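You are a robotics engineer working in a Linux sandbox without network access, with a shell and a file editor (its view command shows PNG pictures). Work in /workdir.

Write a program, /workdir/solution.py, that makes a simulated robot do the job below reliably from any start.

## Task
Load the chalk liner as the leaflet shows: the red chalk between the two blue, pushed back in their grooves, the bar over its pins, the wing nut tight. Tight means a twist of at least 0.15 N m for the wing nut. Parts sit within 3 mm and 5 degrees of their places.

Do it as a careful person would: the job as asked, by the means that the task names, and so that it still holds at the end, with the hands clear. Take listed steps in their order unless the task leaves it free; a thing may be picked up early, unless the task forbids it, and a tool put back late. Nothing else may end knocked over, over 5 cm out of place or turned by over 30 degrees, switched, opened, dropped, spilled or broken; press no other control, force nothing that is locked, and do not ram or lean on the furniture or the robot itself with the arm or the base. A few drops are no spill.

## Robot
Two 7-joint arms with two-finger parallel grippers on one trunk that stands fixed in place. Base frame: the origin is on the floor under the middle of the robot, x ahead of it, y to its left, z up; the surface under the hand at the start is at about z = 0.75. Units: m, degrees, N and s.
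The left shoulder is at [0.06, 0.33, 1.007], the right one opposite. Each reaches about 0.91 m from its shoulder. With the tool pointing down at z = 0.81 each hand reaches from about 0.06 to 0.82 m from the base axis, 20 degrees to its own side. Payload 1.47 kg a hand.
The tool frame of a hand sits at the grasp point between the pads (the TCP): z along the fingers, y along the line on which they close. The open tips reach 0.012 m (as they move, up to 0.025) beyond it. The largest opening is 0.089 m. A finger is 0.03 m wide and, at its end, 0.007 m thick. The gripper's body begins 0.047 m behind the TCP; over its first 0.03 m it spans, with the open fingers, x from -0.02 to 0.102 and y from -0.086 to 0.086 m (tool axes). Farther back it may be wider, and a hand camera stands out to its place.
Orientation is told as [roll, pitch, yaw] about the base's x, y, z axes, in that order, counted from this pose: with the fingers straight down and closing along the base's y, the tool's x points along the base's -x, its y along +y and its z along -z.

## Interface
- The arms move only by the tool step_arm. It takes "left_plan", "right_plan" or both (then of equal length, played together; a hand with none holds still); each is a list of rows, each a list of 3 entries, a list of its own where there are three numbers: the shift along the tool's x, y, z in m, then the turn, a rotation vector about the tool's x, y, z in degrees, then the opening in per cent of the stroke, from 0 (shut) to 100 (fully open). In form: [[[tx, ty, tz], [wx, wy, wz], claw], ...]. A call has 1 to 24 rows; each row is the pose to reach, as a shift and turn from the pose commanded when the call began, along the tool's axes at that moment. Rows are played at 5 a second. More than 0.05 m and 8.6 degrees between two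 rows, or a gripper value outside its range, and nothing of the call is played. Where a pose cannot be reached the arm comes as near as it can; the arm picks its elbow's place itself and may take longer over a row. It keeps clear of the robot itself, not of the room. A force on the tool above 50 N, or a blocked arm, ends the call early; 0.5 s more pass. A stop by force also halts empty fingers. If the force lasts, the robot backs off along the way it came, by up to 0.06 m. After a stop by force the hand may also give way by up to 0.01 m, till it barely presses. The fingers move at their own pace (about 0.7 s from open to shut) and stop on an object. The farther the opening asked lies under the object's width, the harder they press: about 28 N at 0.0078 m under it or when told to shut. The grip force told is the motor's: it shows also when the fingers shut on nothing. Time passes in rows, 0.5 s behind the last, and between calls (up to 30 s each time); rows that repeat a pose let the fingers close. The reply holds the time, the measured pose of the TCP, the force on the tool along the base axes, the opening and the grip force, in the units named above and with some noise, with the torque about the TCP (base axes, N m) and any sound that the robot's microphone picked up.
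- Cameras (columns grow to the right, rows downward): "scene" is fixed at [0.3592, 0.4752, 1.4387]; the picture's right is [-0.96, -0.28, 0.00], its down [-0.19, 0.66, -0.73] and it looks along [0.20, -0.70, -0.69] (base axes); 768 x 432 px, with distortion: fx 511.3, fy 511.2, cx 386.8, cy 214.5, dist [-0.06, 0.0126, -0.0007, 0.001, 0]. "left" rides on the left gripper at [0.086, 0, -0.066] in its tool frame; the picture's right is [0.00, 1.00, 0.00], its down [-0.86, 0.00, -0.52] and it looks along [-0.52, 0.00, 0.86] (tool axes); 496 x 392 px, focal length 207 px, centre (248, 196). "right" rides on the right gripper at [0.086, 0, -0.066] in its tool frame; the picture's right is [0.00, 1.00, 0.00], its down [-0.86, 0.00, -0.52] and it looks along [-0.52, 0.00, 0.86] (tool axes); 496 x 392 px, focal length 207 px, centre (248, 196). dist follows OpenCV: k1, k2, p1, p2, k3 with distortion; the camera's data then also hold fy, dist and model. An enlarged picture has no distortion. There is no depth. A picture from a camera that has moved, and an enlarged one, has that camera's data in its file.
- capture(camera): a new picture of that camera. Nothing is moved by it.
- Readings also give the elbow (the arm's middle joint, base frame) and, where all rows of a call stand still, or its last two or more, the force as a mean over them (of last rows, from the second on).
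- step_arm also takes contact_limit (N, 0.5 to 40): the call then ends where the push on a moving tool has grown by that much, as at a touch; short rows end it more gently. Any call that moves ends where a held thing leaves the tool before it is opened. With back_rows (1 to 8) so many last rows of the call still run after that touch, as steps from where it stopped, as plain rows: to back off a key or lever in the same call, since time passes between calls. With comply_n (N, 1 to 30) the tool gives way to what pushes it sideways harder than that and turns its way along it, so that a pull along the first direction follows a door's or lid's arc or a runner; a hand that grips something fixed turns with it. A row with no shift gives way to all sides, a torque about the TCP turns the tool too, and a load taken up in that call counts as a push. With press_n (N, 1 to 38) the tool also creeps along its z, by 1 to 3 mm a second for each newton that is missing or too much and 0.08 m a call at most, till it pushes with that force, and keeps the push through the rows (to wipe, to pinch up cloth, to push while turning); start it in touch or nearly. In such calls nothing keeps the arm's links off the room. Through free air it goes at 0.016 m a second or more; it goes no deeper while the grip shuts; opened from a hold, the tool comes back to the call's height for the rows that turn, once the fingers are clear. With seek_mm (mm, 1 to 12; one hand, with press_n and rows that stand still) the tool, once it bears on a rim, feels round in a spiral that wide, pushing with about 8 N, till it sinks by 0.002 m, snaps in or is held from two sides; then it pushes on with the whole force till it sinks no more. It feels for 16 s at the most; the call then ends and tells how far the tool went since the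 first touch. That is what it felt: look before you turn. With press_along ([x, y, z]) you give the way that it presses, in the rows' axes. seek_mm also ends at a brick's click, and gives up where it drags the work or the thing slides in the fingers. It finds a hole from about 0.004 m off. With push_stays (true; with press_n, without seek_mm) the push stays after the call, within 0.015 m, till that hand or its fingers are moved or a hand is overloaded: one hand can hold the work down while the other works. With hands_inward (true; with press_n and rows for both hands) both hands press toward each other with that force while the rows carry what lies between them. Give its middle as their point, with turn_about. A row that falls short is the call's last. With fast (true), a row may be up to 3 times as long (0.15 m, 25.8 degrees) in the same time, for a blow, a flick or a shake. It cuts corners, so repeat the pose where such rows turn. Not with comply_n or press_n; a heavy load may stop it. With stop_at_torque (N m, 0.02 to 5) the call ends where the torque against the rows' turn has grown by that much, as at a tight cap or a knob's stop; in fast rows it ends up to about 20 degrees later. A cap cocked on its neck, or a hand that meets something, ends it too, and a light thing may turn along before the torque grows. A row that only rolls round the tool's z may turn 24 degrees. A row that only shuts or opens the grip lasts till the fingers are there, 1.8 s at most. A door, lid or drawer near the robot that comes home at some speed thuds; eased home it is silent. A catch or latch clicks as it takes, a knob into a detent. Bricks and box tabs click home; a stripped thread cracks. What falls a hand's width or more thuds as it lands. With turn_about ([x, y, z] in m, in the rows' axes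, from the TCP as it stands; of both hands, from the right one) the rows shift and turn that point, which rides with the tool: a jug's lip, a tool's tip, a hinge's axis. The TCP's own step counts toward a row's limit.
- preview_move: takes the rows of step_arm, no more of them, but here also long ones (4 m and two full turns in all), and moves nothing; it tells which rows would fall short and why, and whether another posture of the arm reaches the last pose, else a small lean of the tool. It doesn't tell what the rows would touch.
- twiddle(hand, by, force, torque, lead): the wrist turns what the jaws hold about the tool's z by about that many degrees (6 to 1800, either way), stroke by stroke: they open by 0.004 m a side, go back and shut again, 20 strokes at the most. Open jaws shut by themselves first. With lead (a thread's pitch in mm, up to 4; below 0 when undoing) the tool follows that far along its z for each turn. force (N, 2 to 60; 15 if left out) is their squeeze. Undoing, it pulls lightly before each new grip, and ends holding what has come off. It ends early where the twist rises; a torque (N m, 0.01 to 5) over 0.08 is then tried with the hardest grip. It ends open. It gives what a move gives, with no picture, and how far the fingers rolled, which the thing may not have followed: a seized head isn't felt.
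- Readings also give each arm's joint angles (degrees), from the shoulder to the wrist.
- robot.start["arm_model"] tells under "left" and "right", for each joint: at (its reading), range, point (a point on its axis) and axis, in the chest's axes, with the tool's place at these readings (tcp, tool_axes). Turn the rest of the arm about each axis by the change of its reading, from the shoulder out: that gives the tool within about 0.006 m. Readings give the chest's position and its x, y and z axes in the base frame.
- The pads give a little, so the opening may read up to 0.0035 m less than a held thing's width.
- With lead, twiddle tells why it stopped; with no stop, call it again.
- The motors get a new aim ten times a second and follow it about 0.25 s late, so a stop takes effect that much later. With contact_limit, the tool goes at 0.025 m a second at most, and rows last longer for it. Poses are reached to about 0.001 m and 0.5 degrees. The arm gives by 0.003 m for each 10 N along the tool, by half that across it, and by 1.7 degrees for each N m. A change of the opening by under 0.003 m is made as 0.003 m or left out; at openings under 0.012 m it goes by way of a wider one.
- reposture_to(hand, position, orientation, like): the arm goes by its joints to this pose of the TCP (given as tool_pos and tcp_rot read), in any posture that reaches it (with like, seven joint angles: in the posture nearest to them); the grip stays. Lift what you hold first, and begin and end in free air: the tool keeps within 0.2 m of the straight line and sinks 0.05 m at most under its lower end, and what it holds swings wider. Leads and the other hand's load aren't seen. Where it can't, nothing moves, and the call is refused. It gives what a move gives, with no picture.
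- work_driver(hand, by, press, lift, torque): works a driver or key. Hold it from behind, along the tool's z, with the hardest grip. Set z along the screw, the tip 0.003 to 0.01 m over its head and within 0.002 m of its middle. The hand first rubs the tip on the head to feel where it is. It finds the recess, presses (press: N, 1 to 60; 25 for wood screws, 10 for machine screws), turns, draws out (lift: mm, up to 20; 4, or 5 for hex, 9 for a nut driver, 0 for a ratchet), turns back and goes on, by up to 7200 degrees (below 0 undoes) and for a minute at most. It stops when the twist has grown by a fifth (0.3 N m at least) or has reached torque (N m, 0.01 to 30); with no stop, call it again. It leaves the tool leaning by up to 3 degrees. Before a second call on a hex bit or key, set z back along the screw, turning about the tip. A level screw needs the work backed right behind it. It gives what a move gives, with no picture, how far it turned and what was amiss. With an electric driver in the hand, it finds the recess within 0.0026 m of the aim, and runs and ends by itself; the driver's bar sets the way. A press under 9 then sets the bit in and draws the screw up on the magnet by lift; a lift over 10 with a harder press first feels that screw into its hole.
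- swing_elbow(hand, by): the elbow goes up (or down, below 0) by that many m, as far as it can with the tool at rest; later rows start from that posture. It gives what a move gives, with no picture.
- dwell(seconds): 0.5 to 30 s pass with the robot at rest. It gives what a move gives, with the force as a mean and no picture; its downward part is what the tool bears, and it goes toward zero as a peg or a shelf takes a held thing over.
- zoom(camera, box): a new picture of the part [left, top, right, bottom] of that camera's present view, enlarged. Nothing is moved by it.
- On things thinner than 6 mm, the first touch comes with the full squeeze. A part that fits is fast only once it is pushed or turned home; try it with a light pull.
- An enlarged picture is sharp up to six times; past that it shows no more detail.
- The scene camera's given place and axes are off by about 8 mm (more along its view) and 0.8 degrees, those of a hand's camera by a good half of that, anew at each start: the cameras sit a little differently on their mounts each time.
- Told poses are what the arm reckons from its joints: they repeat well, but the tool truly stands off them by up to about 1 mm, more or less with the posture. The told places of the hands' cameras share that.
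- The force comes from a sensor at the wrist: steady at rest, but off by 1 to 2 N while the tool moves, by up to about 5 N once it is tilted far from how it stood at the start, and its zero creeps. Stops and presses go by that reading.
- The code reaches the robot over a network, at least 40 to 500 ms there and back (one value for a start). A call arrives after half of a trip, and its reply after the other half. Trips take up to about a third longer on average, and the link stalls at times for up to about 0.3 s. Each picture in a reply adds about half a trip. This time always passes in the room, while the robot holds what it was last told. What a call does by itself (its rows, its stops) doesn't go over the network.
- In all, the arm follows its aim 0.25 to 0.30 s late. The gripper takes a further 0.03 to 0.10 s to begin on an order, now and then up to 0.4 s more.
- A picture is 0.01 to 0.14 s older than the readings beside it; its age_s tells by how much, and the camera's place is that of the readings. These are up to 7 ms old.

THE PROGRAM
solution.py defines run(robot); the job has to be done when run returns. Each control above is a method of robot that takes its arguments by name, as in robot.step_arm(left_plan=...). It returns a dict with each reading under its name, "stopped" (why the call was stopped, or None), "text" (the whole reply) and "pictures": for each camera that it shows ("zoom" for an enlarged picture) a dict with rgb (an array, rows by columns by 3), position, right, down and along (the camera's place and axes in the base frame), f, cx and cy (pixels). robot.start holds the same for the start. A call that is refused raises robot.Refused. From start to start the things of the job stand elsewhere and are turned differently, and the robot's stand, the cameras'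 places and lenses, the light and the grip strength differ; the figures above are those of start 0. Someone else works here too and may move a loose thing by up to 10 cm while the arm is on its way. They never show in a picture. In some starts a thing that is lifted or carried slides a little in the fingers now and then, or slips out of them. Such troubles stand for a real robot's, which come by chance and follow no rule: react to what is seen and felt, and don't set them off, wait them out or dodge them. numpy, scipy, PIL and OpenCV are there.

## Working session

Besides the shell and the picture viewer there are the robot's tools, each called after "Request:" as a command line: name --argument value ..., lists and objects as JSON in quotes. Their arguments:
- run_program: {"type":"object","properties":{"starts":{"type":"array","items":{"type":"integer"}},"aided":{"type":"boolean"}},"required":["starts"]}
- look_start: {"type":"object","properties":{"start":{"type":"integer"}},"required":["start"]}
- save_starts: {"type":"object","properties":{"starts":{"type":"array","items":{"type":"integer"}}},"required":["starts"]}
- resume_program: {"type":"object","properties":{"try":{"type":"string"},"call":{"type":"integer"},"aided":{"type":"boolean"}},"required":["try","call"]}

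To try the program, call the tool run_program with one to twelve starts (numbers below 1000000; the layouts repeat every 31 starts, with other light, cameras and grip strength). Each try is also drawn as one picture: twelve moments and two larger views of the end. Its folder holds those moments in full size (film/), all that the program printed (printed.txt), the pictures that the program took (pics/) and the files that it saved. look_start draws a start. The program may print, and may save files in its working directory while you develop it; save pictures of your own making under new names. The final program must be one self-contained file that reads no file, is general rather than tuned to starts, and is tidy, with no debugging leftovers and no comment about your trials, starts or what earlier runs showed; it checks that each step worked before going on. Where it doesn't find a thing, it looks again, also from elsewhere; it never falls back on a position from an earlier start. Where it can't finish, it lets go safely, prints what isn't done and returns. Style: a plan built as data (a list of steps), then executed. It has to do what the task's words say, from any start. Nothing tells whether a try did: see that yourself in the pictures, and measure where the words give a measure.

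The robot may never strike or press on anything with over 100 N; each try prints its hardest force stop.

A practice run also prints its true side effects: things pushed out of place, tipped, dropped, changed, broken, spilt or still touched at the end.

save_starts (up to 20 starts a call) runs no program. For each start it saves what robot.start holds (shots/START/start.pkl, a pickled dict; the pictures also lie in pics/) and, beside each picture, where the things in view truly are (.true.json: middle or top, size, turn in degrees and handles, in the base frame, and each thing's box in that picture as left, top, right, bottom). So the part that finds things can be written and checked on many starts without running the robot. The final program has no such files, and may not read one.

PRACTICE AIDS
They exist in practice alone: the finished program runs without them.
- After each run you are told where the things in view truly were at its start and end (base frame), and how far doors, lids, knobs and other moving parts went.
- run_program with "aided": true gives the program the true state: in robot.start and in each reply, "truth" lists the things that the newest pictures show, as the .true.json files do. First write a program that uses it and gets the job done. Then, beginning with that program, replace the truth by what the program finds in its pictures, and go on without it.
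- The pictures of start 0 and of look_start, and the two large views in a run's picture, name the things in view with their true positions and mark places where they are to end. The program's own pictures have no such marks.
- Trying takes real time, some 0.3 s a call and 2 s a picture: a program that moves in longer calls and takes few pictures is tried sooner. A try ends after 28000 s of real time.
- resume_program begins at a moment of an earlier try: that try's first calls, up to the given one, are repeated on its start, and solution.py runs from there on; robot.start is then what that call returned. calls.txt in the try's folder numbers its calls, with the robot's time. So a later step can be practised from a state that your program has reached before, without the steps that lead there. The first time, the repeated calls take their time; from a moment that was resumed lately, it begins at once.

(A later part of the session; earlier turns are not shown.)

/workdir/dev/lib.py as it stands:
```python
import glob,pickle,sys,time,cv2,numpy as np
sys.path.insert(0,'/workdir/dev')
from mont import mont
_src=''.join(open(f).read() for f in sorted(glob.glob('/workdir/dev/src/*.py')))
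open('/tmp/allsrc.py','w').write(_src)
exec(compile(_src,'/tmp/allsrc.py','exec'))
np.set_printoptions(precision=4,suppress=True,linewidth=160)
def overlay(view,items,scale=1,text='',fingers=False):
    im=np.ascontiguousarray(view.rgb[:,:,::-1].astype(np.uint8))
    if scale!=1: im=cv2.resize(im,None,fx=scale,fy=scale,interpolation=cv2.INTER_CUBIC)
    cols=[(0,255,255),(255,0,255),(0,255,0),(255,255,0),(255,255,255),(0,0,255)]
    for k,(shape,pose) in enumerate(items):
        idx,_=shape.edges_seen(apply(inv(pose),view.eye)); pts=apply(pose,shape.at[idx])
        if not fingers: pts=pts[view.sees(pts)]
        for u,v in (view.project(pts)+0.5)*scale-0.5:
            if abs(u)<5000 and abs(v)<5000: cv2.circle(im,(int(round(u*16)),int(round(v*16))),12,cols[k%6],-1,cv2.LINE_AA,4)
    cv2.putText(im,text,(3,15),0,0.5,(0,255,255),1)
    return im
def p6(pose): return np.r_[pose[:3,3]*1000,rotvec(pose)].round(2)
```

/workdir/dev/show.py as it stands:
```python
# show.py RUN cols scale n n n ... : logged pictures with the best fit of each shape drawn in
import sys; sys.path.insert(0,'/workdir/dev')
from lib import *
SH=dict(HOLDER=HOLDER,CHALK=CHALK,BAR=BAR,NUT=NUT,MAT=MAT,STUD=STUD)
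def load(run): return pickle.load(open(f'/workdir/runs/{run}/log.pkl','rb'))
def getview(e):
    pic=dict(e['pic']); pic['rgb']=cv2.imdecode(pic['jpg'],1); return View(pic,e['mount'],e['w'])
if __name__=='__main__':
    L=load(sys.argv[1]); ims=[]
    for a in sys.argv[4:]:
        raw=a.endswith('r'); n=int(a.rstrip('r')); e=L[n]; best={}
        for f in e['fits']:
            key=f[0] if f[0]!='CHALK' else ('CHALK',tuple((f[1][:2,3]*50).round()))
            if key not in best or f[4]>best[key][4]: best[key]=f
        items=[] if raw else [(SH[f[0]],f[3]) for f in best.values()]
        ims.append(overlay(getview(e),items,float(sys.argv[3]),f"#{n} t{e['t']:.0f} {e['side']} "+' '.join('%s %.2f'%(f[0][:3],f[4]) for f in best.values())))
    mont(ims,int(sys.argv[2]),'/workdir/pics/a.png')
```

View /workdir/runs/019_start0/film.png

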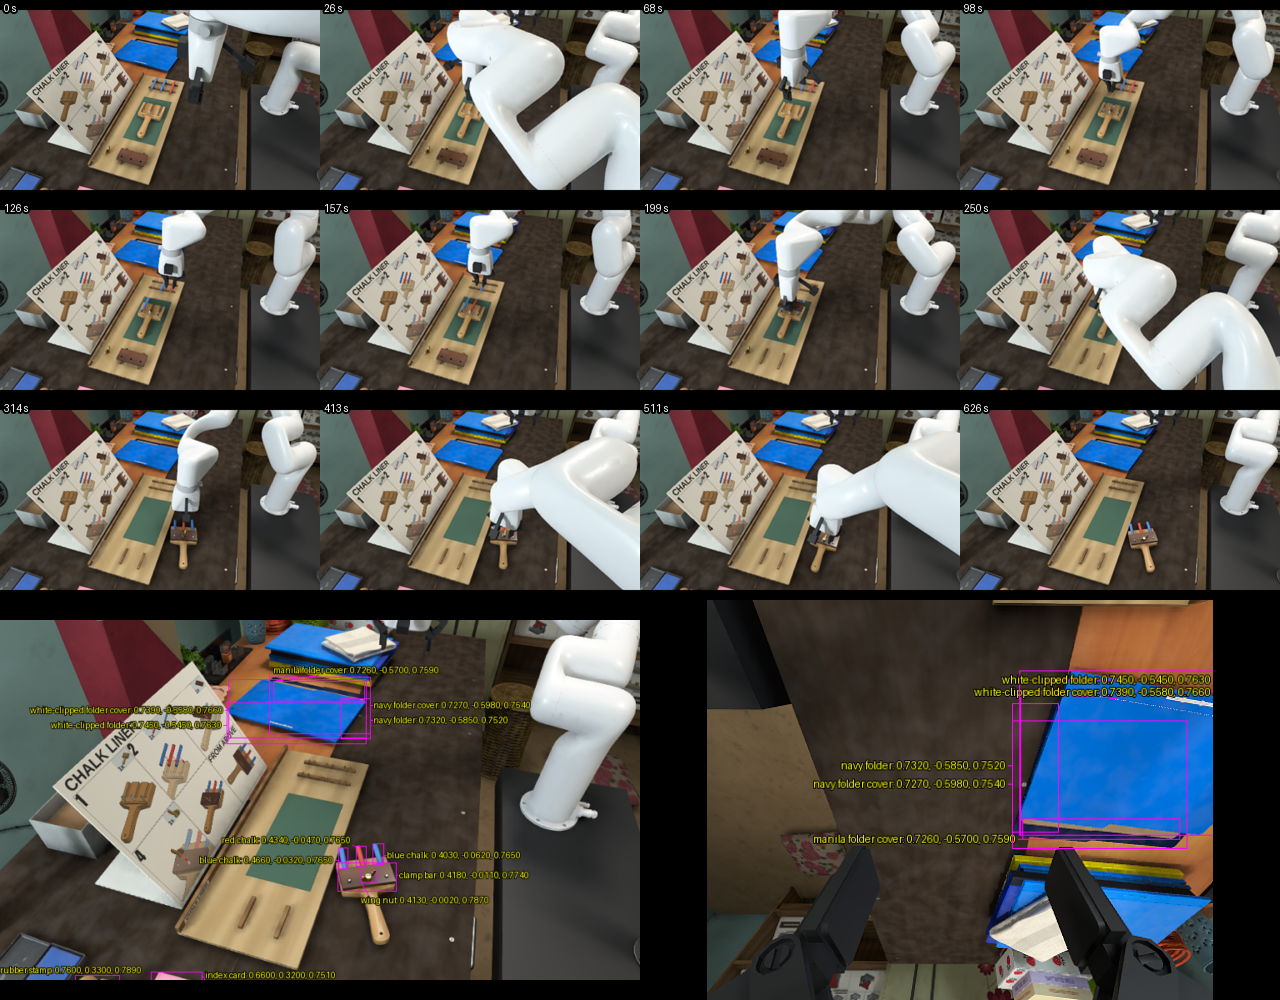

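```bash
cd /workdir; sed -n '/done: the wing nut run down/,/check_all/p' runs/019_start0/printed.txt | grep -v "on_holder\|chalk" | cut -c1-230; echo; sed -n '/start_nut/,/check_all/p' runs/019_start21/printed.txt | grep -v "on_holder\|chalk" | cut -c1-200; python3 dev/show.py 019_start0 3 1 46 48 50 52 54 54r
```

```text
done: the wing nut run down
[ 531.4]   see holder #116 True score 0.75 n 303 moved [0.2 1.9 0. ] at 413.9 18.8 750.0 -0.2 -0.1 -6.7
[ 532.6]   see holder #117 True score 0.78 n 328 moved [-0.3 -0.1  0. ] at 413.6 18.7 750.0 -0.2 -0.0 -6.7
[ 533.8]   see holder #118 True score 0.79 n 328 moved [-0.1 -0.1 -0.1] at 413.5 18.6 749.9 -0.0 -0.1 -6.7
[ 533.8] == tighten ()
[ 539.2]   see holder #119 True score 0.75 n 271 moved [-0.  -0.5  0.2] at 413.5 18.1 750.1 -0.6 -0.2 -6.6
[ 539.2]   on_stud #120 True score 0.64 n 206 -0.1 1.2 2.2 0.0 -0.2 -100.2
[ 542.3]   see holder #121 True score 0.71 n 191 moved [-0.5  0.2 -0.3] at 413.0 18.3 749.8 -0.2 0.2 -6.6
[ 542.3]   on_stud #122 True score 0.59 n 189 0.1 1.5 2.2 0.5 -0.3 -100.3
[ 549.2]   spin 180 {'press_n': 28, 'stop_at_torque': 0.3} wrist -120 -> 49 moved [-0.4 -1.2 -0.8] z 811.6 F [-6.   3.6 29.1] M [0.07 0.17 0.05] w 3.1
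[ 554.6]   spin -180 {} wrist 50 -> -120 moved [ 0.7  4.4 -9.8] z 801.9 F [-0.7  4.  10.8] M [ 0.09  0.05 -0.07] w 42.7
[ 554.6]   see holder #123 False score 0.16 n 271 moved [0. 0. 0.] at 413.0 18.3 749.8 -0.2 0.2 -6.6
  setback: the holder has moved
[ 554.6] == make_safe ()
[ 558.3] == ready_holder ()
[ 560.8]   confirm holder #125 True best 0.72 411.1 18.0 749.9 -0.3 -0.1 23.1
[ 562.4]   see holder #126 True score 0.75 n 293 moved [0.3 0.4 0.2] at 411.4 18.4 750.0 -0.3 -0.0 23.2
[ 562.4]   on_stud #127 True score 0.64 n 204 0.1 -0.0 0.6 -0.1 -0.1 83.0
[ 564.2]   see holder #128 True score 0.81 n 333 moved [-0.4  0.2 -0.1] at 411.1 18.6 750.0 -0.2 0.0 23.2
[ 564.2]   see bar #128 True score 0.80 n 175 moved [ 0.6 -0.6 -0.2] at 420.1 -2.0 774.0 -0.1 -0.0 23.8
done: the holder found and clear
[ 565.8]   see holder #129 True score 0.76 n 403 moved [ 0.3 -0.4  0.3] at 411.3 18.2 750.2 -0.1 0.2 23.2
[ 567.4]   see holder #130 True score 0.77 n 411 moved [-0.1  0.1 -0.1] at 411.3 18.3 750.2 -0.1 0.1 23.2
[ 569.0]   see holder #131 True score 0.81 n 335 moved [-0.1  0.3 -0.1] at 411.2 18.6 750.0 -0.2 0.1 23.2
[ 569.0] == seat_bar ()
[ 570.6]   see holder #132 True score 0.78 n 323 moved [-0.1 -0.3  0. ] at 411.1 18.3 750.0 -0.2 0.1 23.1
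[ 570.6]   see bar #132 True score 0.85 n 229 moved [-0.   0.1  0.2] at 420.1 -2.2 774.2 -0.2 -0.0 23.7
done: the bar over its pins
[ 572.2]   see holder #133 True score 0.78 n 299 moved [ 0.7  0.1 -0.1] at 411.7 18.4 750.0 -0.1 -0.2 23.1
[ 573.8]   see holder #134 True score 0.79 n 370 moved [-0.2  0.1  0. ] at 411.5 18.5 750.0 0.0 -0.3 22.9
[ 575.4]   see holder #135 True score 0.79 n 426 moved [-0.  -0.4  0.1] at 411.5 18.1 750.1 0.1 -0.3 23.0
[ 575.4] == start_nut ()
[ 576.6]   see holder #136 True score 0.77 n 401 moved [ 0.7 -0.1  0.2] at 412.2 18.1 750.3 -0.2 -0.4 23.0
[ 576.6]   on_stud #137 True score 0.58 n 212 -0.8 0.3 0.1 0.6 0.3 83.1
done: the wing nut on its thread
[ 576.6] == run_nut_down ()
done: the wing nut run down
[ 578.4]   see holder #138 True score 0.80 n 367 moved [-0.9  0.4 -0.3] at 411.3 18.5 750.1 -0.0 -0.4 23.1
[ 579.6]   see holder #139 True score 0.79 n 402 moved [ 0.2 -0.3  0.1] at 411.5 18.2 750.2 -0.1 -0.3 23.0
[ 580.8]   see holder #140 True score 0.80 n 399 moved [ 0.1 -0.   0.1] at 411.6 18.1 750.2 -0.1 -0.4 23.0
[ 580.8] == tighten ()
[ 588.6]   see holder #141 True score 0.69 n 302 moved [-0.5 -0.2 -0.4] at 411.1 18.0 749.9 -0.5 -0.2 23.1
[ 588.6]   on_stud #142 True score 0.66 n 206 0.0 0.4 0.7 0.4 -0.5 82.5
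[ 591.9]   see holder #143 True score 0.67 n 203 moved [-0.1 -0.3  0. ] at 411.0 17.7 749.9 -0.3 -0.1 23.1
[ 591.9]   on_stud #144 True score 0.61 n 187 -0.0 1.0 1.2 1.1 -0.3 82.8
[ 597.7] STOP left stopped in row 4 (left hand): the torque grew by the amount asked; the commanded pose is now the measured one at [415.3   2.3 812.2] F [-4.5 -0.6  1.6] M [-0.04  0.06 -0.2 ]
[ 597.7]   spin 180 {'press_n': 28, 'stop_at_torque': 0.3} wrist -148 -> -111 moved [-1.5 -2.5  0.4] z 812.2 F [-4.5 -0.6  1.6] M [-0.04  0.06 -0.2 ] w 3.1
[ 600.2]   spin -0 {} wrist -111 -> -111 moved [ 2.7  0.8 -1.3] z 810.9 F [-0.7  0.  -0.2] M [-0.01 -0.08  0.  ] w 42.0
[ 600.2]   see holder #145 True score 0.66 n 233 moved [-2.1 -3.7  0.4] at 408.9 14.0 750.3 -0.4 -0.0 24.4
[ 600.2]   on_stud #146 True score 0.65 n 187 0.5 0.5 1.0 -0.7 -0.1 41.4
[ 606.0] STOP left stopped in row 3 (left hand): the torque grew by the amount asked; the commanded pose is now the measured one at [415.2  -1.2 812.1] F [-5.2 -0.9  2.1] M [-0.09  0.08 -0.28]
[ 606.0]   spin 180 {'press_n': 28, 'stop_at_torque': 0.3} wrist -110 -> -97 moved [-0.3 -3.9  0.4] z 812.1 F [-5.2 -0.9  2.1] M [-0.09  0.08 -0.28] w 3.1
done: the wing nut tight
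[ 607.7] == check_all ()

[ 317.1] == start_nut ()
[ 326.2]   confirm wing nut #65 True best 0.61 814.6 70.1 762.4 0.0 0.0 90.3
[ 326.2] pick wing nut left cost 3.31 tool [817.1  70.1 793. ] z [ 0.41  0.   -0.91] x [-0.91 -0.   -0.41] held 14.8 0.0 26.9 -114.0 -114.0 24.3
[ 332.0]   see wing nut #66 True score 0.63 n 166 moved [-0.6 -0.1 -0.1] at 814.0 70.0 762.3 -0.0 -0.1 90.5
[ 335.6]   see wing nut #67 True score 0.68 n 192 moved [ 0.5 -0.1  0. ] at 814.4 70.0 762.3 -0.1 -0.1 90.9
[ 338.1]   held #68 12.9 -0.2 29.9 -111.1 -111.6 27.7 score ['0.69', '0.69'] w 34.8
[ 338.1] put_down 564.9 -65.4 750.4 0.0 0.0 0.1 tool z [ 0.01 -0.47 -0.88] x [-0.01  0.88 -0.47] wrist_at -143
[ 351.7]   held #69 12.7 0.5 28.7 -112.0 -114.3 31.0 score ['0.63', '0.64'] w 34.8
[ 359.4]   confirm wing nut #70 True best 0.55 565.7 -62.4 750.4 0.0 -0.0 0.3
[ 359.4] pick wing nut right cost 0.00 tool [565.7 -62.4 784.8] z [ 0.  0. -1.] x [-1.   -0.01  0.  ] held -0.0 0.0 34.4 -0.0 180.0 -0.0
[ 374.0]   see wing nut #71 True score 0.64 n 206 moved [ 0.2 -0.9  0.1] at 566.0 -63.3 750.5 -0.2 -0.0 0.3
[ 377.4]   see wing nut #72 True score 0.62 n 190 moved [-0.2 -0.1  0. ] at 565.8 -63.4 750.5 0.0 -0.0 0.3
[ 380.2]   held #73 -2.5 -0.1 37.8 -1.1 178.6 0.2 score ['0.55', '0.57'] w 2.7
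[ 384.1]   see holder #74 True score 0.66 n 295 moved [ 0.3 -0.3  0.2] at 704.3 -81.2 763.7 -0.4 -0.3 -15.5
[ 384.1]   stud #75 score 0.88 n 7 [-0.04 -0.34  0.  ]
[ 384.1]   held #75 -4.0 -0.2 38.6 -1.5 176.2 1.3 score ['0.50', '0.51'] w 2.7
[ 386.9]   see holder #76 True score 0.67 n 285 moved [-0.1  0.  -0. ] at 704.2 -81.1 763.7 -0.4 -0.4 -15.5
[ 386.9]   stud #77 score 0.98 n 2 [ 0.01  0.06 -0.  ]
[ 386.9]   held #77 -4.9 -0.2 39.7 -1.3 176.2 1.4 score ['0.49', '0.49'] w 2.7
[ 390.6]   lower ended -0.3 above
[ 391.5]   see holder #78 True score 0.67 n 288 moved [-0.1  0.2  0. ] at 704.2 -80.9 763.7 -0.4 -0.4 -15.4
[ 391.5]   stud #79 score 0.98 n 1 [ 0.02  0.07 -0.  ]
[ 391.5]   held #79 -2.2 -0.4 37.4 -1.7 179.8 2.3 score ['0.55', '0.61'] w 2.7
[ 392.7]   see holder #80 True score 0.66 n 289 moved [-0.1 -0.1  0. ] at 704.1 -81.0 763.7 -0.4 -0.4 -15.5
[ 392.7]   stud #81 score 0.98 n 2 [0.   0.02 0.  ]
[ 392.7]   held #81 -2.0 -0.4 37.2 1.7 -179.9 -2.3 score ['0.52', '0.48'] w 2.7
[ 394.9] STOP right stopped in row 5 (right hand): the force on the tool changed by as much as was asked; the commanded pose now l at [698.2 -93.  834.8] F [-0.2  1.   0.9] M [-0.14 -0.04  0.  ]
[ 394.9]   lower ended 1.8 above
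[ 394.9]   see holder #82 True score 0.66 n 279 moved [-0.2  0.3 -0.1] at 703.9 -80.7 763.7 -0.4 -0.3 -15.5
[ 394.9]   stud #83 score 0.00 n 0 [0. 0. 0.]
[ 394.9]   held #83 -1.5 -0.3 36.8 1.7 -179.0 -2.0 score ['0.52', '0.54'] w 2.7
[ 398.8]   spin 260 {'press_n': 3, 'stop_at_torque': 0.12} wrist -122 -> 124 moved [ 0.6 -1.6 -2.4] z 832.4 F [1.9 2.4 2.9] M [-0.24  0.06  0.02] w 2.7
[ 400.0]   see holder #84 False score 0.26 n 280 moved [0. 0. 0.] at 703.9 -80.7 763.7 -0.4 -0.3 -15.5
  setback: the holder is no longer where it was
[ 400.0] == make_safe ()
[ 402.7] == ready_holder ()
[ 404.3]   confirm holder #86 True best 0.59 704.4 -83.2 763.7 0.0 0.4 -26.1
[ 406.4]   see holder #87 True score 0.68 n 411 moved [0.2 0.1 0. ] at 704.5 -83.0 763.7 -0.1 0.3 -26.0
[ 406.4]   on_stud #88 True score 0.56 n 212 -0.3 0.4 4.8 0.9 -1.7 112.1
[ 407.8]   see holder #89 True score 0.67 n 412 moved [ 0.   0.2 -0. ] at 704.5 -82.8 763.7 0.0 0.4 -26.0
[ 407.8]   see bar #89 True score 0.73 n 229 moved [-0.3  0.   0. ] at 694.9 -103.3 787.9 0.0 -0.0 -25.8
done: the holder found and clear
[ 408.9]   see holder #90 True score 0.66 n 409 moved [ 0.2 -0.3  0. ] at 704.7 -83.1 763.7 -0.0 0.4 -26.0
[ 410.0]   see holder #91 True score 0.66 n 410 moved [-0.2  0.4 -0. ] at 704.6 -82.8 763.7 0.0 0.4 -26.0
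[ 423.2]   see holder #92 True score 0.72 n 350 moved [0.1 0.4 0. ] at 704.6 -82.4 763.7 -0.4 0.0 -26.1
[ 424.3]   see holder #93 True score 0.72 n 299 moved [-0.1  0.1 -0.2] at 704.5 -82.3 763.5 -0.2 -0.0 -26.1
[ 434.0]   see holder #94 True score 0.66 n 349 moved [0.2 0.7 0.2] at 704.8 -81.6 763.7 -0.4 -0.1 -26.3
[ 434.0] == seat_bar ()
[ 435.1]   see holder #95 True score 0.71 n 284 moved [ 0.1 -0.4 -0.1] at 704.9 -82.1 763.6 -0.4 -0.0 -26.4
[ 435.1]   see bar #95 True score 0.78 n 178 moved [0.3 0.3 0.2] at 695.2 -102.1 788.1 0.1 -0.1 -26.2
done: the bar over its pins
[ 436.2]   see holder #96 True score 0.71 n 283 moved [ 0.2  0.  -0.1] at 705.1 -82.1 763.6 -0.3 -0.0 -26.4
[ 437.3]   see holder #97 True score 0.72 n 283 moved [-0.  -0.1  0. ] at 705.1 -82.1 763.6 -0.3 -0.0 -26.4
[ 438.4]   see holder #98 True score 0.72 n 294 moved [-0.1  0.   0.1] at 704.9 -82.1 763.7 -0.4 0.0 -26.3
[ 438.4] == start_nut ()
[ 439.8]   see holder #99 True score 0.69 n 302 moved [-0.1 -0.1 -0.1] at 704.8 -82.2 763.6 -0.4 -0.1 -26.3
[ 439.8]   on_stud #100 True score 0.59 n 213 -0.0 -0.1 5.5 1.2 -1.6 111.9
done: the wing nut on its thread
[ 439.8] == run_nut_down ()
[ 441.6]   see holder #101 True score 0.70 n 306 moved [ 0.  -0.4 -0.2] at 704.9 -82.7 763.4 -0.2 -0.0 -26.5
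[ 441.6]   on_stud #102 True score 0.62 n 206 -0.1 0.3 6.5 -0.6 -0.4 112.1
[ 444.8]   see holder #103 True score 0.73 n 258 moved [0.1 0.  0.3] at 705.0 -82.6 763.7 -0.3 -0.3 -26.5
[ 444.8]   on_stud #104 True score 0.67 n 187 -0.4 1.1 7.2 -0.2 -0.3 112.2
[ 451.9]   spin 180 {'press_n': 3, 'stop_at_torque': 0.12} wrist -47 -> 122 moved [-0.2  0.3 -0.5] z 832.0 F [ 0.1 -0.9  3. ] M [-0.06  0.03  0.02] w 2.7
[ 455.4]   spin -179 {} wrist 122 -> -48 moved [-0.2  0.   0.4] z 831.0 F [0.8 1.  0.7] M [-0.15  0.1   0.  ] w 42.0
[ 455.4]   see holder #105 True score 0.65 n 301 moved [-0.5  2.   0.1] at 704.5 -80.7 763.8 -0.3 0.0 -27.7
[ 455.4]   on_stud #106 True score 0.67 n 187 -0.6 1.3 7.1 0.3 -0.1 -66.6
[ 461.7]   spin 180 {'press_n': 3, 'stop_at_torque': 0.12} wrist -48 -> 120 moved [ 0.  -0.2 -0.4] z 832.9 F [ 0.5 -0.5  2.8] M [-0.11  0.1  -0.01] w 2.7
[ 465.5]   spin -180 {} wrist 120 -> -50 moved [-0.1  0.9  0.3] z 832.1 F [0.3 0.9 0.6] M [-0.13  0.06  0.01] w 42.0
[ 465.5]   see holder #107 True score 0.75 n 273 moved [ 0.3  0.6 -0.1] at 704.8 -80.0 763.7 -0.3 -0.1 -27.8
[ 465.5]   on_stud #108 True score 0.64 n 187 -0.9 1.4 6.6 -0.0 -0.5 113.4
[ 472.2]   spin 180 {'press_n': 3, 'stop_at_torque': 0.12} wrist -49 -> 119 moved [-0.4  0.2 -0.6] z 831.8 F [0.2 0.  3.4] M [-0.12  0.06  0.02] w 2.7
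[ 475.8]   spin -180 {} wrist 119 -> -51 moved [-1.2  0.3  0.1] z 830.9 F [0.4 0.5 0.9] M [-0.07  0.05  0.  ] w 42.0
[ 475.8]   see holder #109 True score 0.66 n 296 moved [-0.4  1.9  0. ] at 704.3 -78.1 763.7 -0.3 -0.1 -29.6
[ 475.8]   on_stud #110 True score 0.65 n 188 -0.9 1.4 6.1 0.4 0.1 -65.2
[ 482.7]   spin 180 {'press_n': 3, 'stop_at_torque': 0.12} wrist -50 -> 117 moved [ 0.2 -0.2 -0.5] z 832.3 F [0.1 0.4 2.9] M [-0.14  0.05  0.01] w 2.7
[ 486.2]   spin -180 {} wrist 117 -> -52 moved [-0.7  0.5  0.7] z 832.0 F [0.7 0.6 0.4] M [-0.09  0.11  0.  ] w 42.0
[ 486.2]   see holder #111 True score 0.60 n 298 moved [0.7 2.6 0.2] at 705.0 -75.5 763.9 -0.2 -0.0 -33.5
[ 486.2]   on_stud #112 True score 0.63 n 190 -0.8 1.4 5.7 0.1 -0.5 118.5
[ 492.9]   spin 180 {'press_n': 3, 'stop_at_torque': 0.12} wrist -51 -> 117 moved [-0.2 -0.3 -0.5] z 831.5 F [-1.  -0.3  1.7] M [-0.07  0.06  0.  ] w 2.7
[ 496.5]   spin -180 {} wrist 117 -> -52 moved [ 0.5 -0.1  0.4] z 831.4 F [0.5 0.6 0.3] M [-0.08  0.06 -0.01] w 42.0
[ 496.5]   see holder #113 True score 0.67 n 290 moved [-0.1  2.5 -0.1] at 704.9 -73.1 763.8 -0.2 -0.0 -34.6
[ 496.5]   on_stud #114 True score 0.65 n 187 -0.7 1.3 5.1 0.5 -0.0 -60.7
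[ 502.4]   spin 180 {'press_n': 3, 'stop_at_torque': 0.12} wrist -51 -> 116 moved [-0.8  0.4 -0.5] z 830.3 F [-1.6 -1.2  3.4] M [-0.01  0.08  0.03] w 2.7
[ 506.6]   spin -180 {} wrist 116 -> -53 moved [ 0.  -0.2 -1.5] z 828.8 F [0.4 0.7 0.7] M [-0.1   0.07  0.01] w 42.0
[ 506.6]   see holder #115 True score 0.62 n 291 moved [-0.   2.9  0.2] at 704.9 -70.2 764.0 -0.2 -0.1 -41.0
[ 506.6]   on_stud #116 True score 0.62 n 190 -0.8 1.3 4.5 -0.0 -0.6 125.0
[ 513.4]   spin 180 {'press_n': 3, 'stop_at_torque': 0.12} wrist -52 -> 115 moved [-0.8 -0.3 -0.6] z 829.5 F [-1.1 -1.1  3.5] M [-0.11  0.16  0.04] w 2.7
[ 517.7]   spin -180 {} wrist 116 -> -54 moved [ 0.6  0.1 -0.9] z 828.7 F [0.6 0.6 0.5] M [-0.09  0.07  0.  ] w 42.0
[ 517.7]   see holder #117 True score 0.66 n 298 moved [-0.5  2.8 -0.1] at 704.4 -67.5 763.9 -0.2 -0.1 -43.8
[ 517.7]   on_stud #118 True score 0.62 n 188 -0.8 1.2 4.0 0.5 -0.0 -52.8
[ 523.7]   spin 180 {'press_n': 3, 'stop_at_torque': 0.12} wrist -52 -> 115 moved [-0.6  0.1 -0.5] z 829.3 F [ 0.1 -0.8  3.4] M [-0.07  0.11  0.01] w 2.7
[ 527.3]   spin -180 {} wrist 115 -> -53 moved [-0.4 -0.1  0.1] z 828.0 F [0.4 0.7 0.4] M [-0.1   0.08  0.01] w 42.0
[ 527.3]   see holder #119 True score 0.69 n 299 moved [-0.6  2.4  0. ] at 703.8 -65.1 763.9 -0.2 -0.0 -44.0
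[ 527.3]   on_stud #120 True score 0.62 n 187 -1.0 1.2 3.6 0.1 -0.3 127.2
[ 533.3]   spin 180 {'press_n': 3, 'stop_at_torque': 0.12} wrist -53 -> 115 moved [-0.2 -0.4 -0.5] z 829.3 F [-0.9  0.   3. ] M [-0.1   0.08 -0.02] w 2.7
[ 537.0]   spin -180 {} wrist 115 -> -54 moved [ 0.5 -0.5 -0.2] z 828.0 F [0.7 0.4 0.2] M [-0.08  0.1   0.01] w 42.0
[ 537.0]   see holder #121 True score 0.69 n 298 moved [ 0.6  2.1 -0.1] at 704.4 -63.0 763.8 -0.1 -0.1 -46.1
[ 537.0]   on_stud #122 True score 0.62 n 187 -0.7 0.9 3.2 0.2 0.1 -50.7
[ 544.0]   spin 180 {'press_n': 3, 'stop_at_torque': 0.12} wrist -54 -> 114 moved [-0.5  0.2 -0.6] z 828.2 F [0.2 0.3 3. ] M [-0.14  0.09  0.  ] w 2.7
[ 547.6]   spin -180 {} wrist 114 -> -54 moved [ 0.1 -0.2 -0.4] z 826.8 F [0.5 1.1 0.3] M [-0.16  0.08 -0.01] w 42.0
[ 547.6]   see holder #123 True score 0.65 n 289 moved [-0.5  1.5 -0.1] at 703.9 -61.5 763.7 -0.3 -0.1 -48.5
[ 547.6]   on_stud #124 True score 0.61 n 187 -0.8 1.2 2.7 0.1 -0.4 131.8
[ 554.4]   spin 180 {'press_n': 3, 'stop_at_torque': 0.12} wrist -54 -> 114 moved [-0.4  0.3 -0.5] z 828.2 F [0.  0.4 2.9] M [-0.18  0.09  0.03] w 2.7
done: the wing nut run down
[ 557.8]   see holder #125 True score 0.68 n 367 moved [ 0.2  2.1 -0.1] at 704.2 -59.4 763.6 0.1 0.3 -49.8
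[ 559.2]   see holder #126 True score 0.71 n 353 moved [-0.1  0.2  0. ] at 704.0 -59.2 763.6 -0.1 0.5 -49.7
[ 560.7]   see holder #127 True score 0.78 n 316 moved [-0.2 -0.1 -0.1] at 703.9 -59.3 763.6 -0.0 0.5 -49.7
[ 560.7] == tighten ()
[ 565.5]   see holder #128 True score 0.70 n 368 moved [ 0.1 -0.3  0.3] at 704.0 -59.6 763.9 -0.2 -0.0 -49.9
[ 565.5]   on_stud #129 True score 0.62 n 206 -0.7 0.6 1.9 0.0 -0.3 -46.9
[ 568.6]   see holder #130 True score 0.67 n 260 moved [-0.2 -0.2 -0.2] at 703.8 -59.7 763.7 -0.3 -0.0 -50.0
[ 568.6]   on_stud #131 True score 0.57 n 145 -0.8 1.0 1.9 0.2 -0.0 -46.9
[ 574.0] STOP right stopped in row 7 (right hand): the torque grew by the amount asked; the commanded pose is now the measured one at [697.6 -66.9 825.3] F [0.6 0.8 2.1] M [-0.13  0.15 -0.05]
[ 574.0]   spin 180 {'press_n': 28, 'stop_at_torque': 0.3} wrist -53 -> 47 moved [ 1.4 -0.9  0. ] z 825.3 F [0.6 0.8 2.1] M [-0.13  0.15 -0.05] w 2.7
[ 578.5]   spin -181 {} wrist 47 -> -123 moved [ 0.8 -0.8  0.7] z 824.8 F [0.6 1.3 0.3] M [-0.2   0.08  0.  ] w 42.0
[ 578.5]   see holder #132 True score 0.59 n 360 moved [2.1 2.4 0.2] at 705.9 -57.4 763.9 -0.2 -0.4 -43.1
[ 578.5]   on_stud #133 True score 0.53 n 188 -0.5 -0.2 1.1 -0.0 0.3 -162.2
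[ 584.6] STOP right stopped in row 2 (right hand): the torque grew by the amount asked; the commanded pose is now the measured one at [700.2 -65.2 825.2] F [-0.5  0.1  2.8] M [-0.19  0.02 -0.21]
[ 584.6]   spin 180 {'press_n': 28, 'stop_at_torque': 0.3} wrist -122 -> -112 moved [ 1.1 -0.2  0. ] z 825.2 F [-0.5  0.1  2.8] M [-0.19  0.02 -0.21] w 3.3
done: the wing nut tight
[ 585.8] == check_all ()
```

View /workdir/pics/a.png

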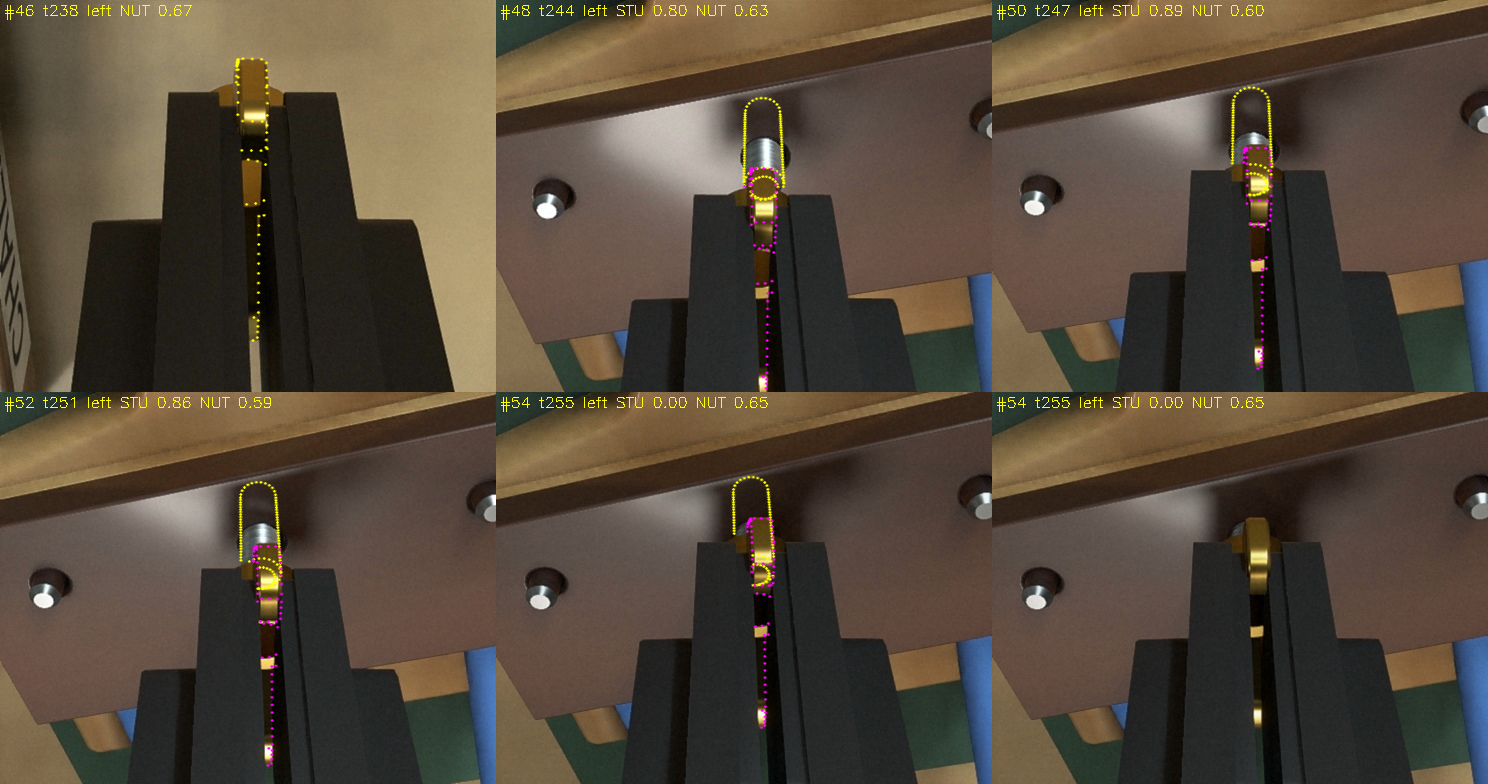

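```bash
cd /workdir; python3 dev/show.py 016_start27 3 1 52r 54r 54 64r 66r 67r 71r 73r 73
```

```text
(no output)
```

View /workdir/pics/a.png

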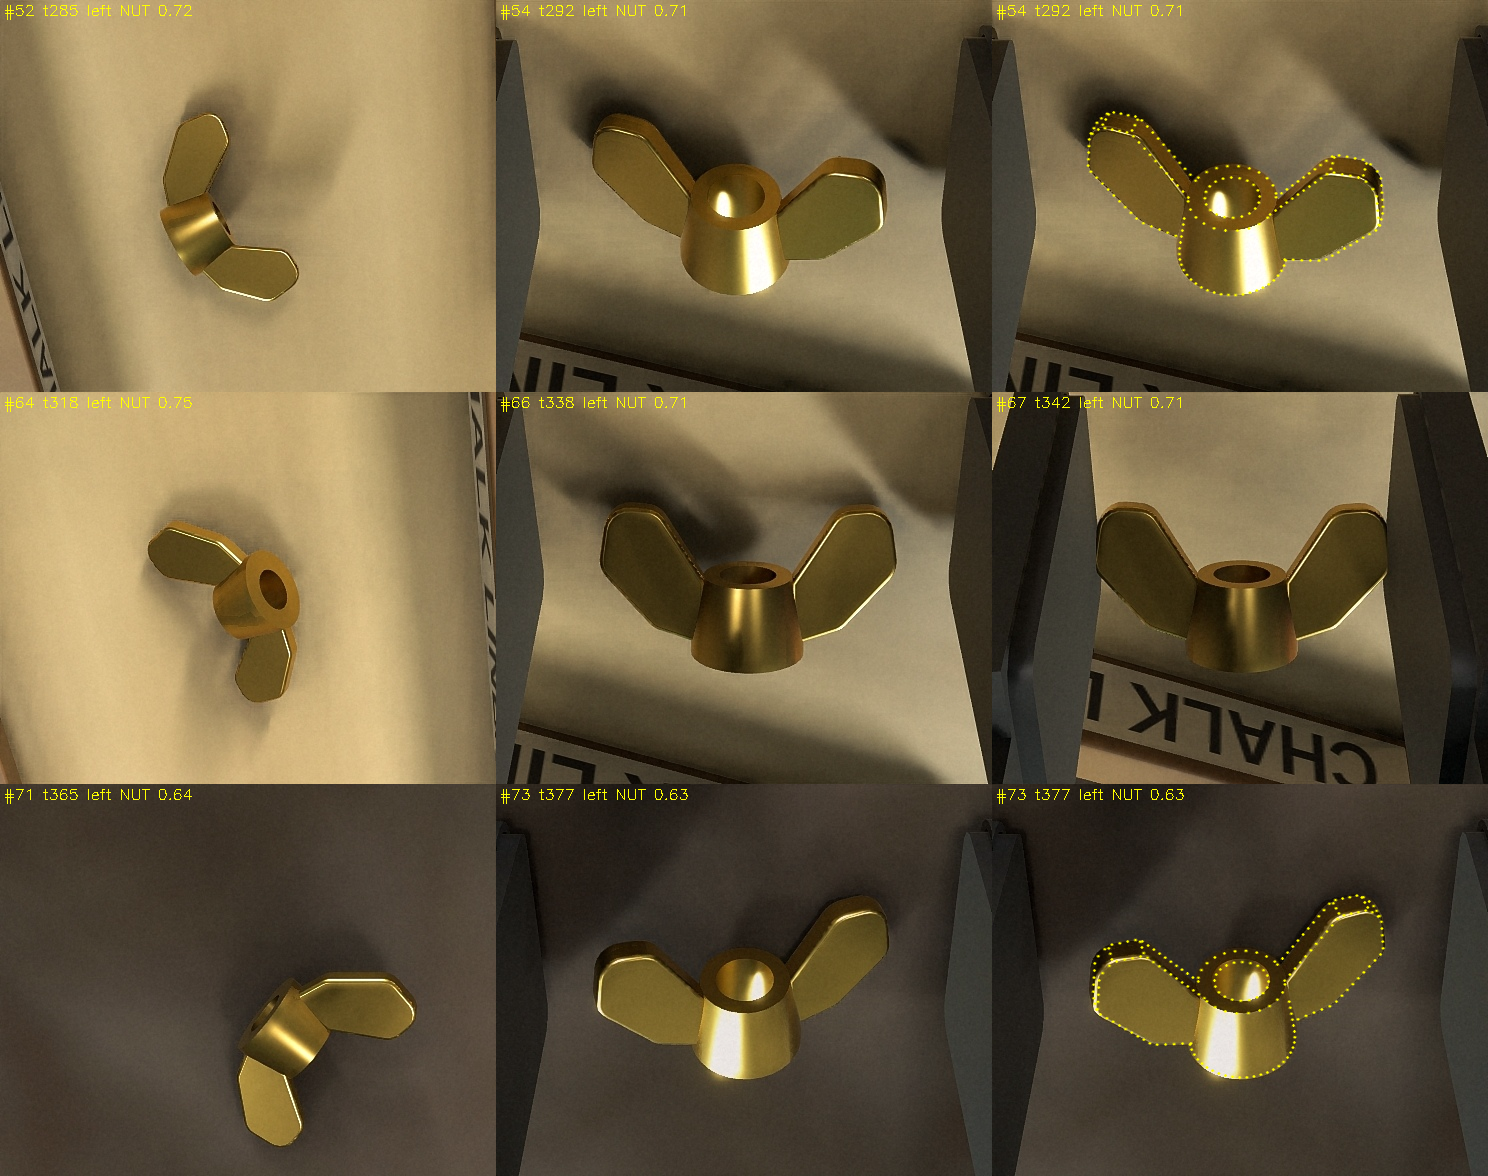

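```bash
cd /workdir; sed -n '1,/start_nut/p' runs/019_start21/printed.txt | grep -v "on_holder\|STOP" | cut -c1-190 | awk '/see holder|==|setback|held|pick|put_down|reposture|SOUND|SHORT|lower|confirm holder/' | head -110
```

```text
[   0.0] == find_board ()
[   0.0] == prepare ('left',)
[   7.3]   reposture right [53.0, -27.9, -65.0, 119.4, -26.1, 74.9, -91.7] -> [-112.0, 48.5, 112.3, 117.2, -43.8, 87.2, -77.6]
[  19.2]   reposture left [0.1, -10.4, -22.0, 120.5, -4.0, 69.4, -110.1] -> [-112.0, 48.5, 112.4, 117.5, -44.1, 87.1, -77.3]
[  40.7] == prepare ('right',)
[  94.8] == ready_holder ()
[  97.2]   confirm holder #8 True best 0.74 724.7 -124.7 763.8 -0.2 0.1 0.3
[  97.2] == seat_chalk (2,)
[  99.4] pick blue chalk right cost 0.61 tool [ 770.5 -289.7  793.5] z [ 0.  0. -1.] x [ 0. -1.  0.] held 46.0 0.0 18.2 -0.0 -179.8 -0.0
[ 109.0]   held #12 45.9 -0.2 19.8 0.3 178.6 -0.0 score ['0.82', '0.82'] w 9.6
[ 117.0]   see holder #13 True score 0.75 n 454 moved [-0.3 -0.6  0.3] at 724.4 -125.3 764.1 -0.4 0.1 0.2
[ 117.0]   held #13 46.2 -0.1 18.4 -0.7 -179.1 -0.0 score ['0.80', '0.80'] w 9.6
[ 121.5]   see holder #14 True score 0.76 n 438 moved [-0.3  0.2 -0.2] at 724.1 -125.1 763.9 -0.3 -0.0 0.1
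[ 121.5]   held #14 46.3 -0.0 18.7 -0.2 -179.6 -0.0 score ['0.80', '0.80'] w 9.6
[ 124.2]   lower ended 0.0 above
[ 124.2]   see holder #15 True score 0.74 n 346 moved [ 0.3 -0.2  0. ] at 724.5 -125.2 763.9 -0.4 -0.1 0.0
[ 124.2]   held #15 46.3 0.3 18.9 -0.2 179.9 0.0 score ['0.77', '0.77'] w 9.9
[ 130.6]   see holder #16 True score 0.70 n 618 moved [ 0.1  0.1 -0.2] at 724.6 -125.1 763.7 -0.4 -0.2 0.1
[ 130.6] == seat_chalk (1,)
[ 133.3] pick red chalk right cost 0.61 tool [ 680.3 -289.1  793.7] z [ 0.  0. -1.] x [ 0. -1.  0.] held 46.0 0.0 18.3 -0.0 -179.9 -0.0
[ 146.5]   held #20 46.1 -0.4 18.2 -0.9 -179.7 -0.0 score ['0.78', '0.78'] w 9.9
[ 154.0]   see holder #21 True score 0.77 n 414 moved [-0.4  0.1  0.2] at 724.2 -124.9 763.9 -0.4 -0.1 0.1
[ 154.0]   held #21 46.3 -0.3 18.1 -0.9 -178.8 -0.0 score ['0.77', '0.77'] w 9.9
[ 155.9]   see holder #22 True score 0.75 n 408 moved [-0.  -0.   0.2] at 724.2 -124.9 764.1 -0.6 -0.1 0.1
[ 155.9]   held #22 46.3 -0.3 17.8 -1.0 -178.4 -0.0 score ['0.79', '0.79'] w 9.9
[ 159.3]   lower ended 0.6 above
[ 159.3]   see holder #23 True score 0.76 n 377 moved [-0.1 -0.1 -0. ] at 724.1 -125.1 764.1 -0.5 -0.1 0.1
[ 159.3]   held #23 46.3 -0.1 17.9 -0.5 -178.7 -0.0 score ['0.77', '0.77'] w 9.6
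[ 165.3]   see holder #24 True score 0.70 n 624 moved [ 0.3 -0.1 -0.3] at 724.4 -125.2 763.8 -0.5 -0.2 0.0
[ 165.3] == seat_chalk (0,)
[ 167.0] pick blue chalk right cost 0.61 tool [ 725.2 -289.2  793.7] z [ 0.  0. -1.] x [ 0. -1.  0.] held 46.0 -0.0 18.4 -0.0 179.8 0.0
[ 178.9]   held #28 45.8 0.5 19.9 -1.3 179.0 0.0 score ['0.83', '0.84'] w 9.9
[ 187.1]   see holder #29 False score 0.13 n 412 moved [0. 0. 0.] at 724.4 -125.2 763.8 -0.5 -0.2 0.0
  setback: the holder is no longer where it was
[ 187.1] == make_safe ()
[ 189.9] put_down 564.9 -65.4 755.7 -0.2 -0.5 -89.8 tool z [ 0.    0.01 -1.  ] x [-0.02  1.    0.01] wrist_at -53
[ 193.1]   held #31 48.0 0.4 28.1 -0.8 168.5 0.1 score ['0.70', '0.80'] w 9.9
[ 197.0] == ready_holder ()
[ 203.4]   confirm holder #33 True best 0.75 703.6 -81.1 763.6 -0.5 -0.1 -14.8
[ 203.4] == seat_chalk (2,)
[ 204.8]   see holder #34 True score 0.70 n 621 moved [0.1 0.4 0.1] at 703.7 -80.7 763.7 -0.4 -0.2 -14.8
[ 204.8] == seat_chalk (1,)
[ 205.9]   see holder #35 True score 0.72 n 642 moved [-0.  -0.1  0. ] at 703.7 -80.8 763.8 -0.4 -0.2 -14.8
[ 205.9] == seat_chalk (0,)
[ 207.7] pick blue chalk right cost 0.00 tool [566.9 -90.5 784.3] z [ 0.  0. -1.] x [-0.03  1.    0.  ] held 27.5 -0.0 23.6 -0.0 169.1 0.0
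  setback: the blue chalk has moved
[ 213.9] == make_safe ()
[ 215.5] == ready_holder ()
[ 218.3]   confirm holder #39 True best 0.75 703.8 -80.9 763.6 -0.5 -0.2 -14.8
[ 218.3] == seat_chalk (2,)
[ 219.6]   see holder #40 True score 0.72 n 642 moved [-0.3 -0.4  0.2] at 703.6 -81.3 763.8 -0.5 -0.1 -14.8
[ 219.6] == seat_chalk (1,)
[ 220.7]   see holder #41 True score 0.71 n 640 moved [ 0.3  0.7 -0.2] at 703.9 -80.6 763.6 -0.3 -0.2 -14.8
[ 220.7] == seat_chalk (0,)
[ 222.3] pick blue chalk right cost 0.40 tool [565.8 -91.7 777.5] z [ 0.  0. -1.] x [-0.01  1.    0.  ] held 28.0 0.0 21.8 0.0 179.6 -0.0
[ 230.8]   held #45 28.7 0.0 19.9 -0.3 -179.0 -0.0 score ['0.82', '0.80'] w 9.9
[ 234.7]   see holder #46 True score 0.69 n 558 moved [ 0.2 -0.3  0.1] at 704.1 -80.9 763.7 -0.4 -0.4 -14.8
[ 234.7]   held #46 28.1 0.1 21.9 0.2 179.9 -0.0 score ['0.80', '0.76'] w 9.9
[ 237.3]   see holder #47 True score 0.69 n 574 moved [-0.2  0.1  0.1] at 703.9 -80.8 763.7 -0.4 -0.4 -14.8
[ 237.3]   held #47 28.2 -0.0 21.2 0.4 179.6 -0.0 score ['0.81', '0.82'] w 9.9
[ 240.9]   lower ended 0.5 above
[ 240.9]   see holder #48 True score 0.68 n 575 moved [-0.3 -0.   0.1] at 703.6 -80.9 763.8 -0.4 -0.4 -15.0
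[ 240.9]   held #48 27.9 0.2 22.2 0.1 179.2 -0.0 score ['0.79', '0.78'] w 9.9
[ 247.4]   see holder #49 True score 0.71 n 635 moved [ 0.1  0.4 -0.3] at 703.7 -80.5 763.6 -0.3 -0.2 -15.3
[ 247.4] == seat_bar ()
[ 250.3] pick bar left cost 0.40 tool [720.   70.2 795.7] z [ 0.  0. -1.] x [-1. -0.  0.] held -0.0 0.0 21.0 0.0 -179.8 -0.0
[ 269.7]   held #53 -0.6 -0.0 22.3 0.2 179.6 -0.5 score ['0.84', '0.84'] w 44.7
[ 269.7] put_down 564.9 -65.4 754.4 0.0 0.0 0.1 tool z [-0.01 -0.01 -1.  ] x [-1.    0.    0.01] wrist_at 127
[ 274.3]   held #54 -0.5 0.0 22.2 0.3 179.6 -0.5 score ['0.90', '0.90'] w 44.7
[ 281.7] pick bar right cost 0.40 tool [564.5 -65.7 774.9] z [ 0.  0. -1.] x [-1. -0.  0.] held -0.0 -0.0 21.0 0.0 -179.8 -0.0
[ 298.3]   held #58 0.4 0.0 20.8 -0.1 -179.9 0.1 score ['0.83', '0.83'] w 44.7
[ 301.9]   see holder #59 True score 0.63 n 192 moved [ 0.3 -0.4  0.1] at 703.9 -80.9 763.6 -0.4 -0.2 -15.5
[ 301.9]   held #59 0.2 -0.0 21.1 -0.1 180.0 -0.0 score ['0.78', '0.78'] w 44.7
[ 303.8]   see holder #60 True score 0.61 n 168 moved [ 0.1  0.  -0.1] at 704.0 -80.9 763.5 -0.2 -0.1 -15.5
[ 303.8]   held #60 0.2 -0.0 21.1 0.1 -180.0 0.0 score ['0.77', '0.77'] w 44.7
[ 309.9]   lower ended 1.6 above
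[ 313.7]   see holder #61 True score 0.69 n 361 moved [ 0.6 -0.5  0.2] at 704.6 -81.4 763.8 -0.5 -0.4 -15.6
[ 313.7] == check_chalks ()
[ 314.8]   see holder #62 True score 0.65 n 391 moved [-0.6  0.4 -0.1] at 704.0 -81.0 763.6 -0.4 -0.4 -15.5
[ 316.0]   see holder #63 True score 0.71 n 385 moved [-0.1  0.3 -0. ] at 703.9 -80.7 763.6 -0.3 -0.3 -15.5
[ 317.1]   see holder #64 True score 0.72 n 386 moved [ 0.1 -0.2 -0. ] at 704.0 -80.9 763.6 -0.3 -0.3 -15.5
[ 317.1] == start_nut ()
```

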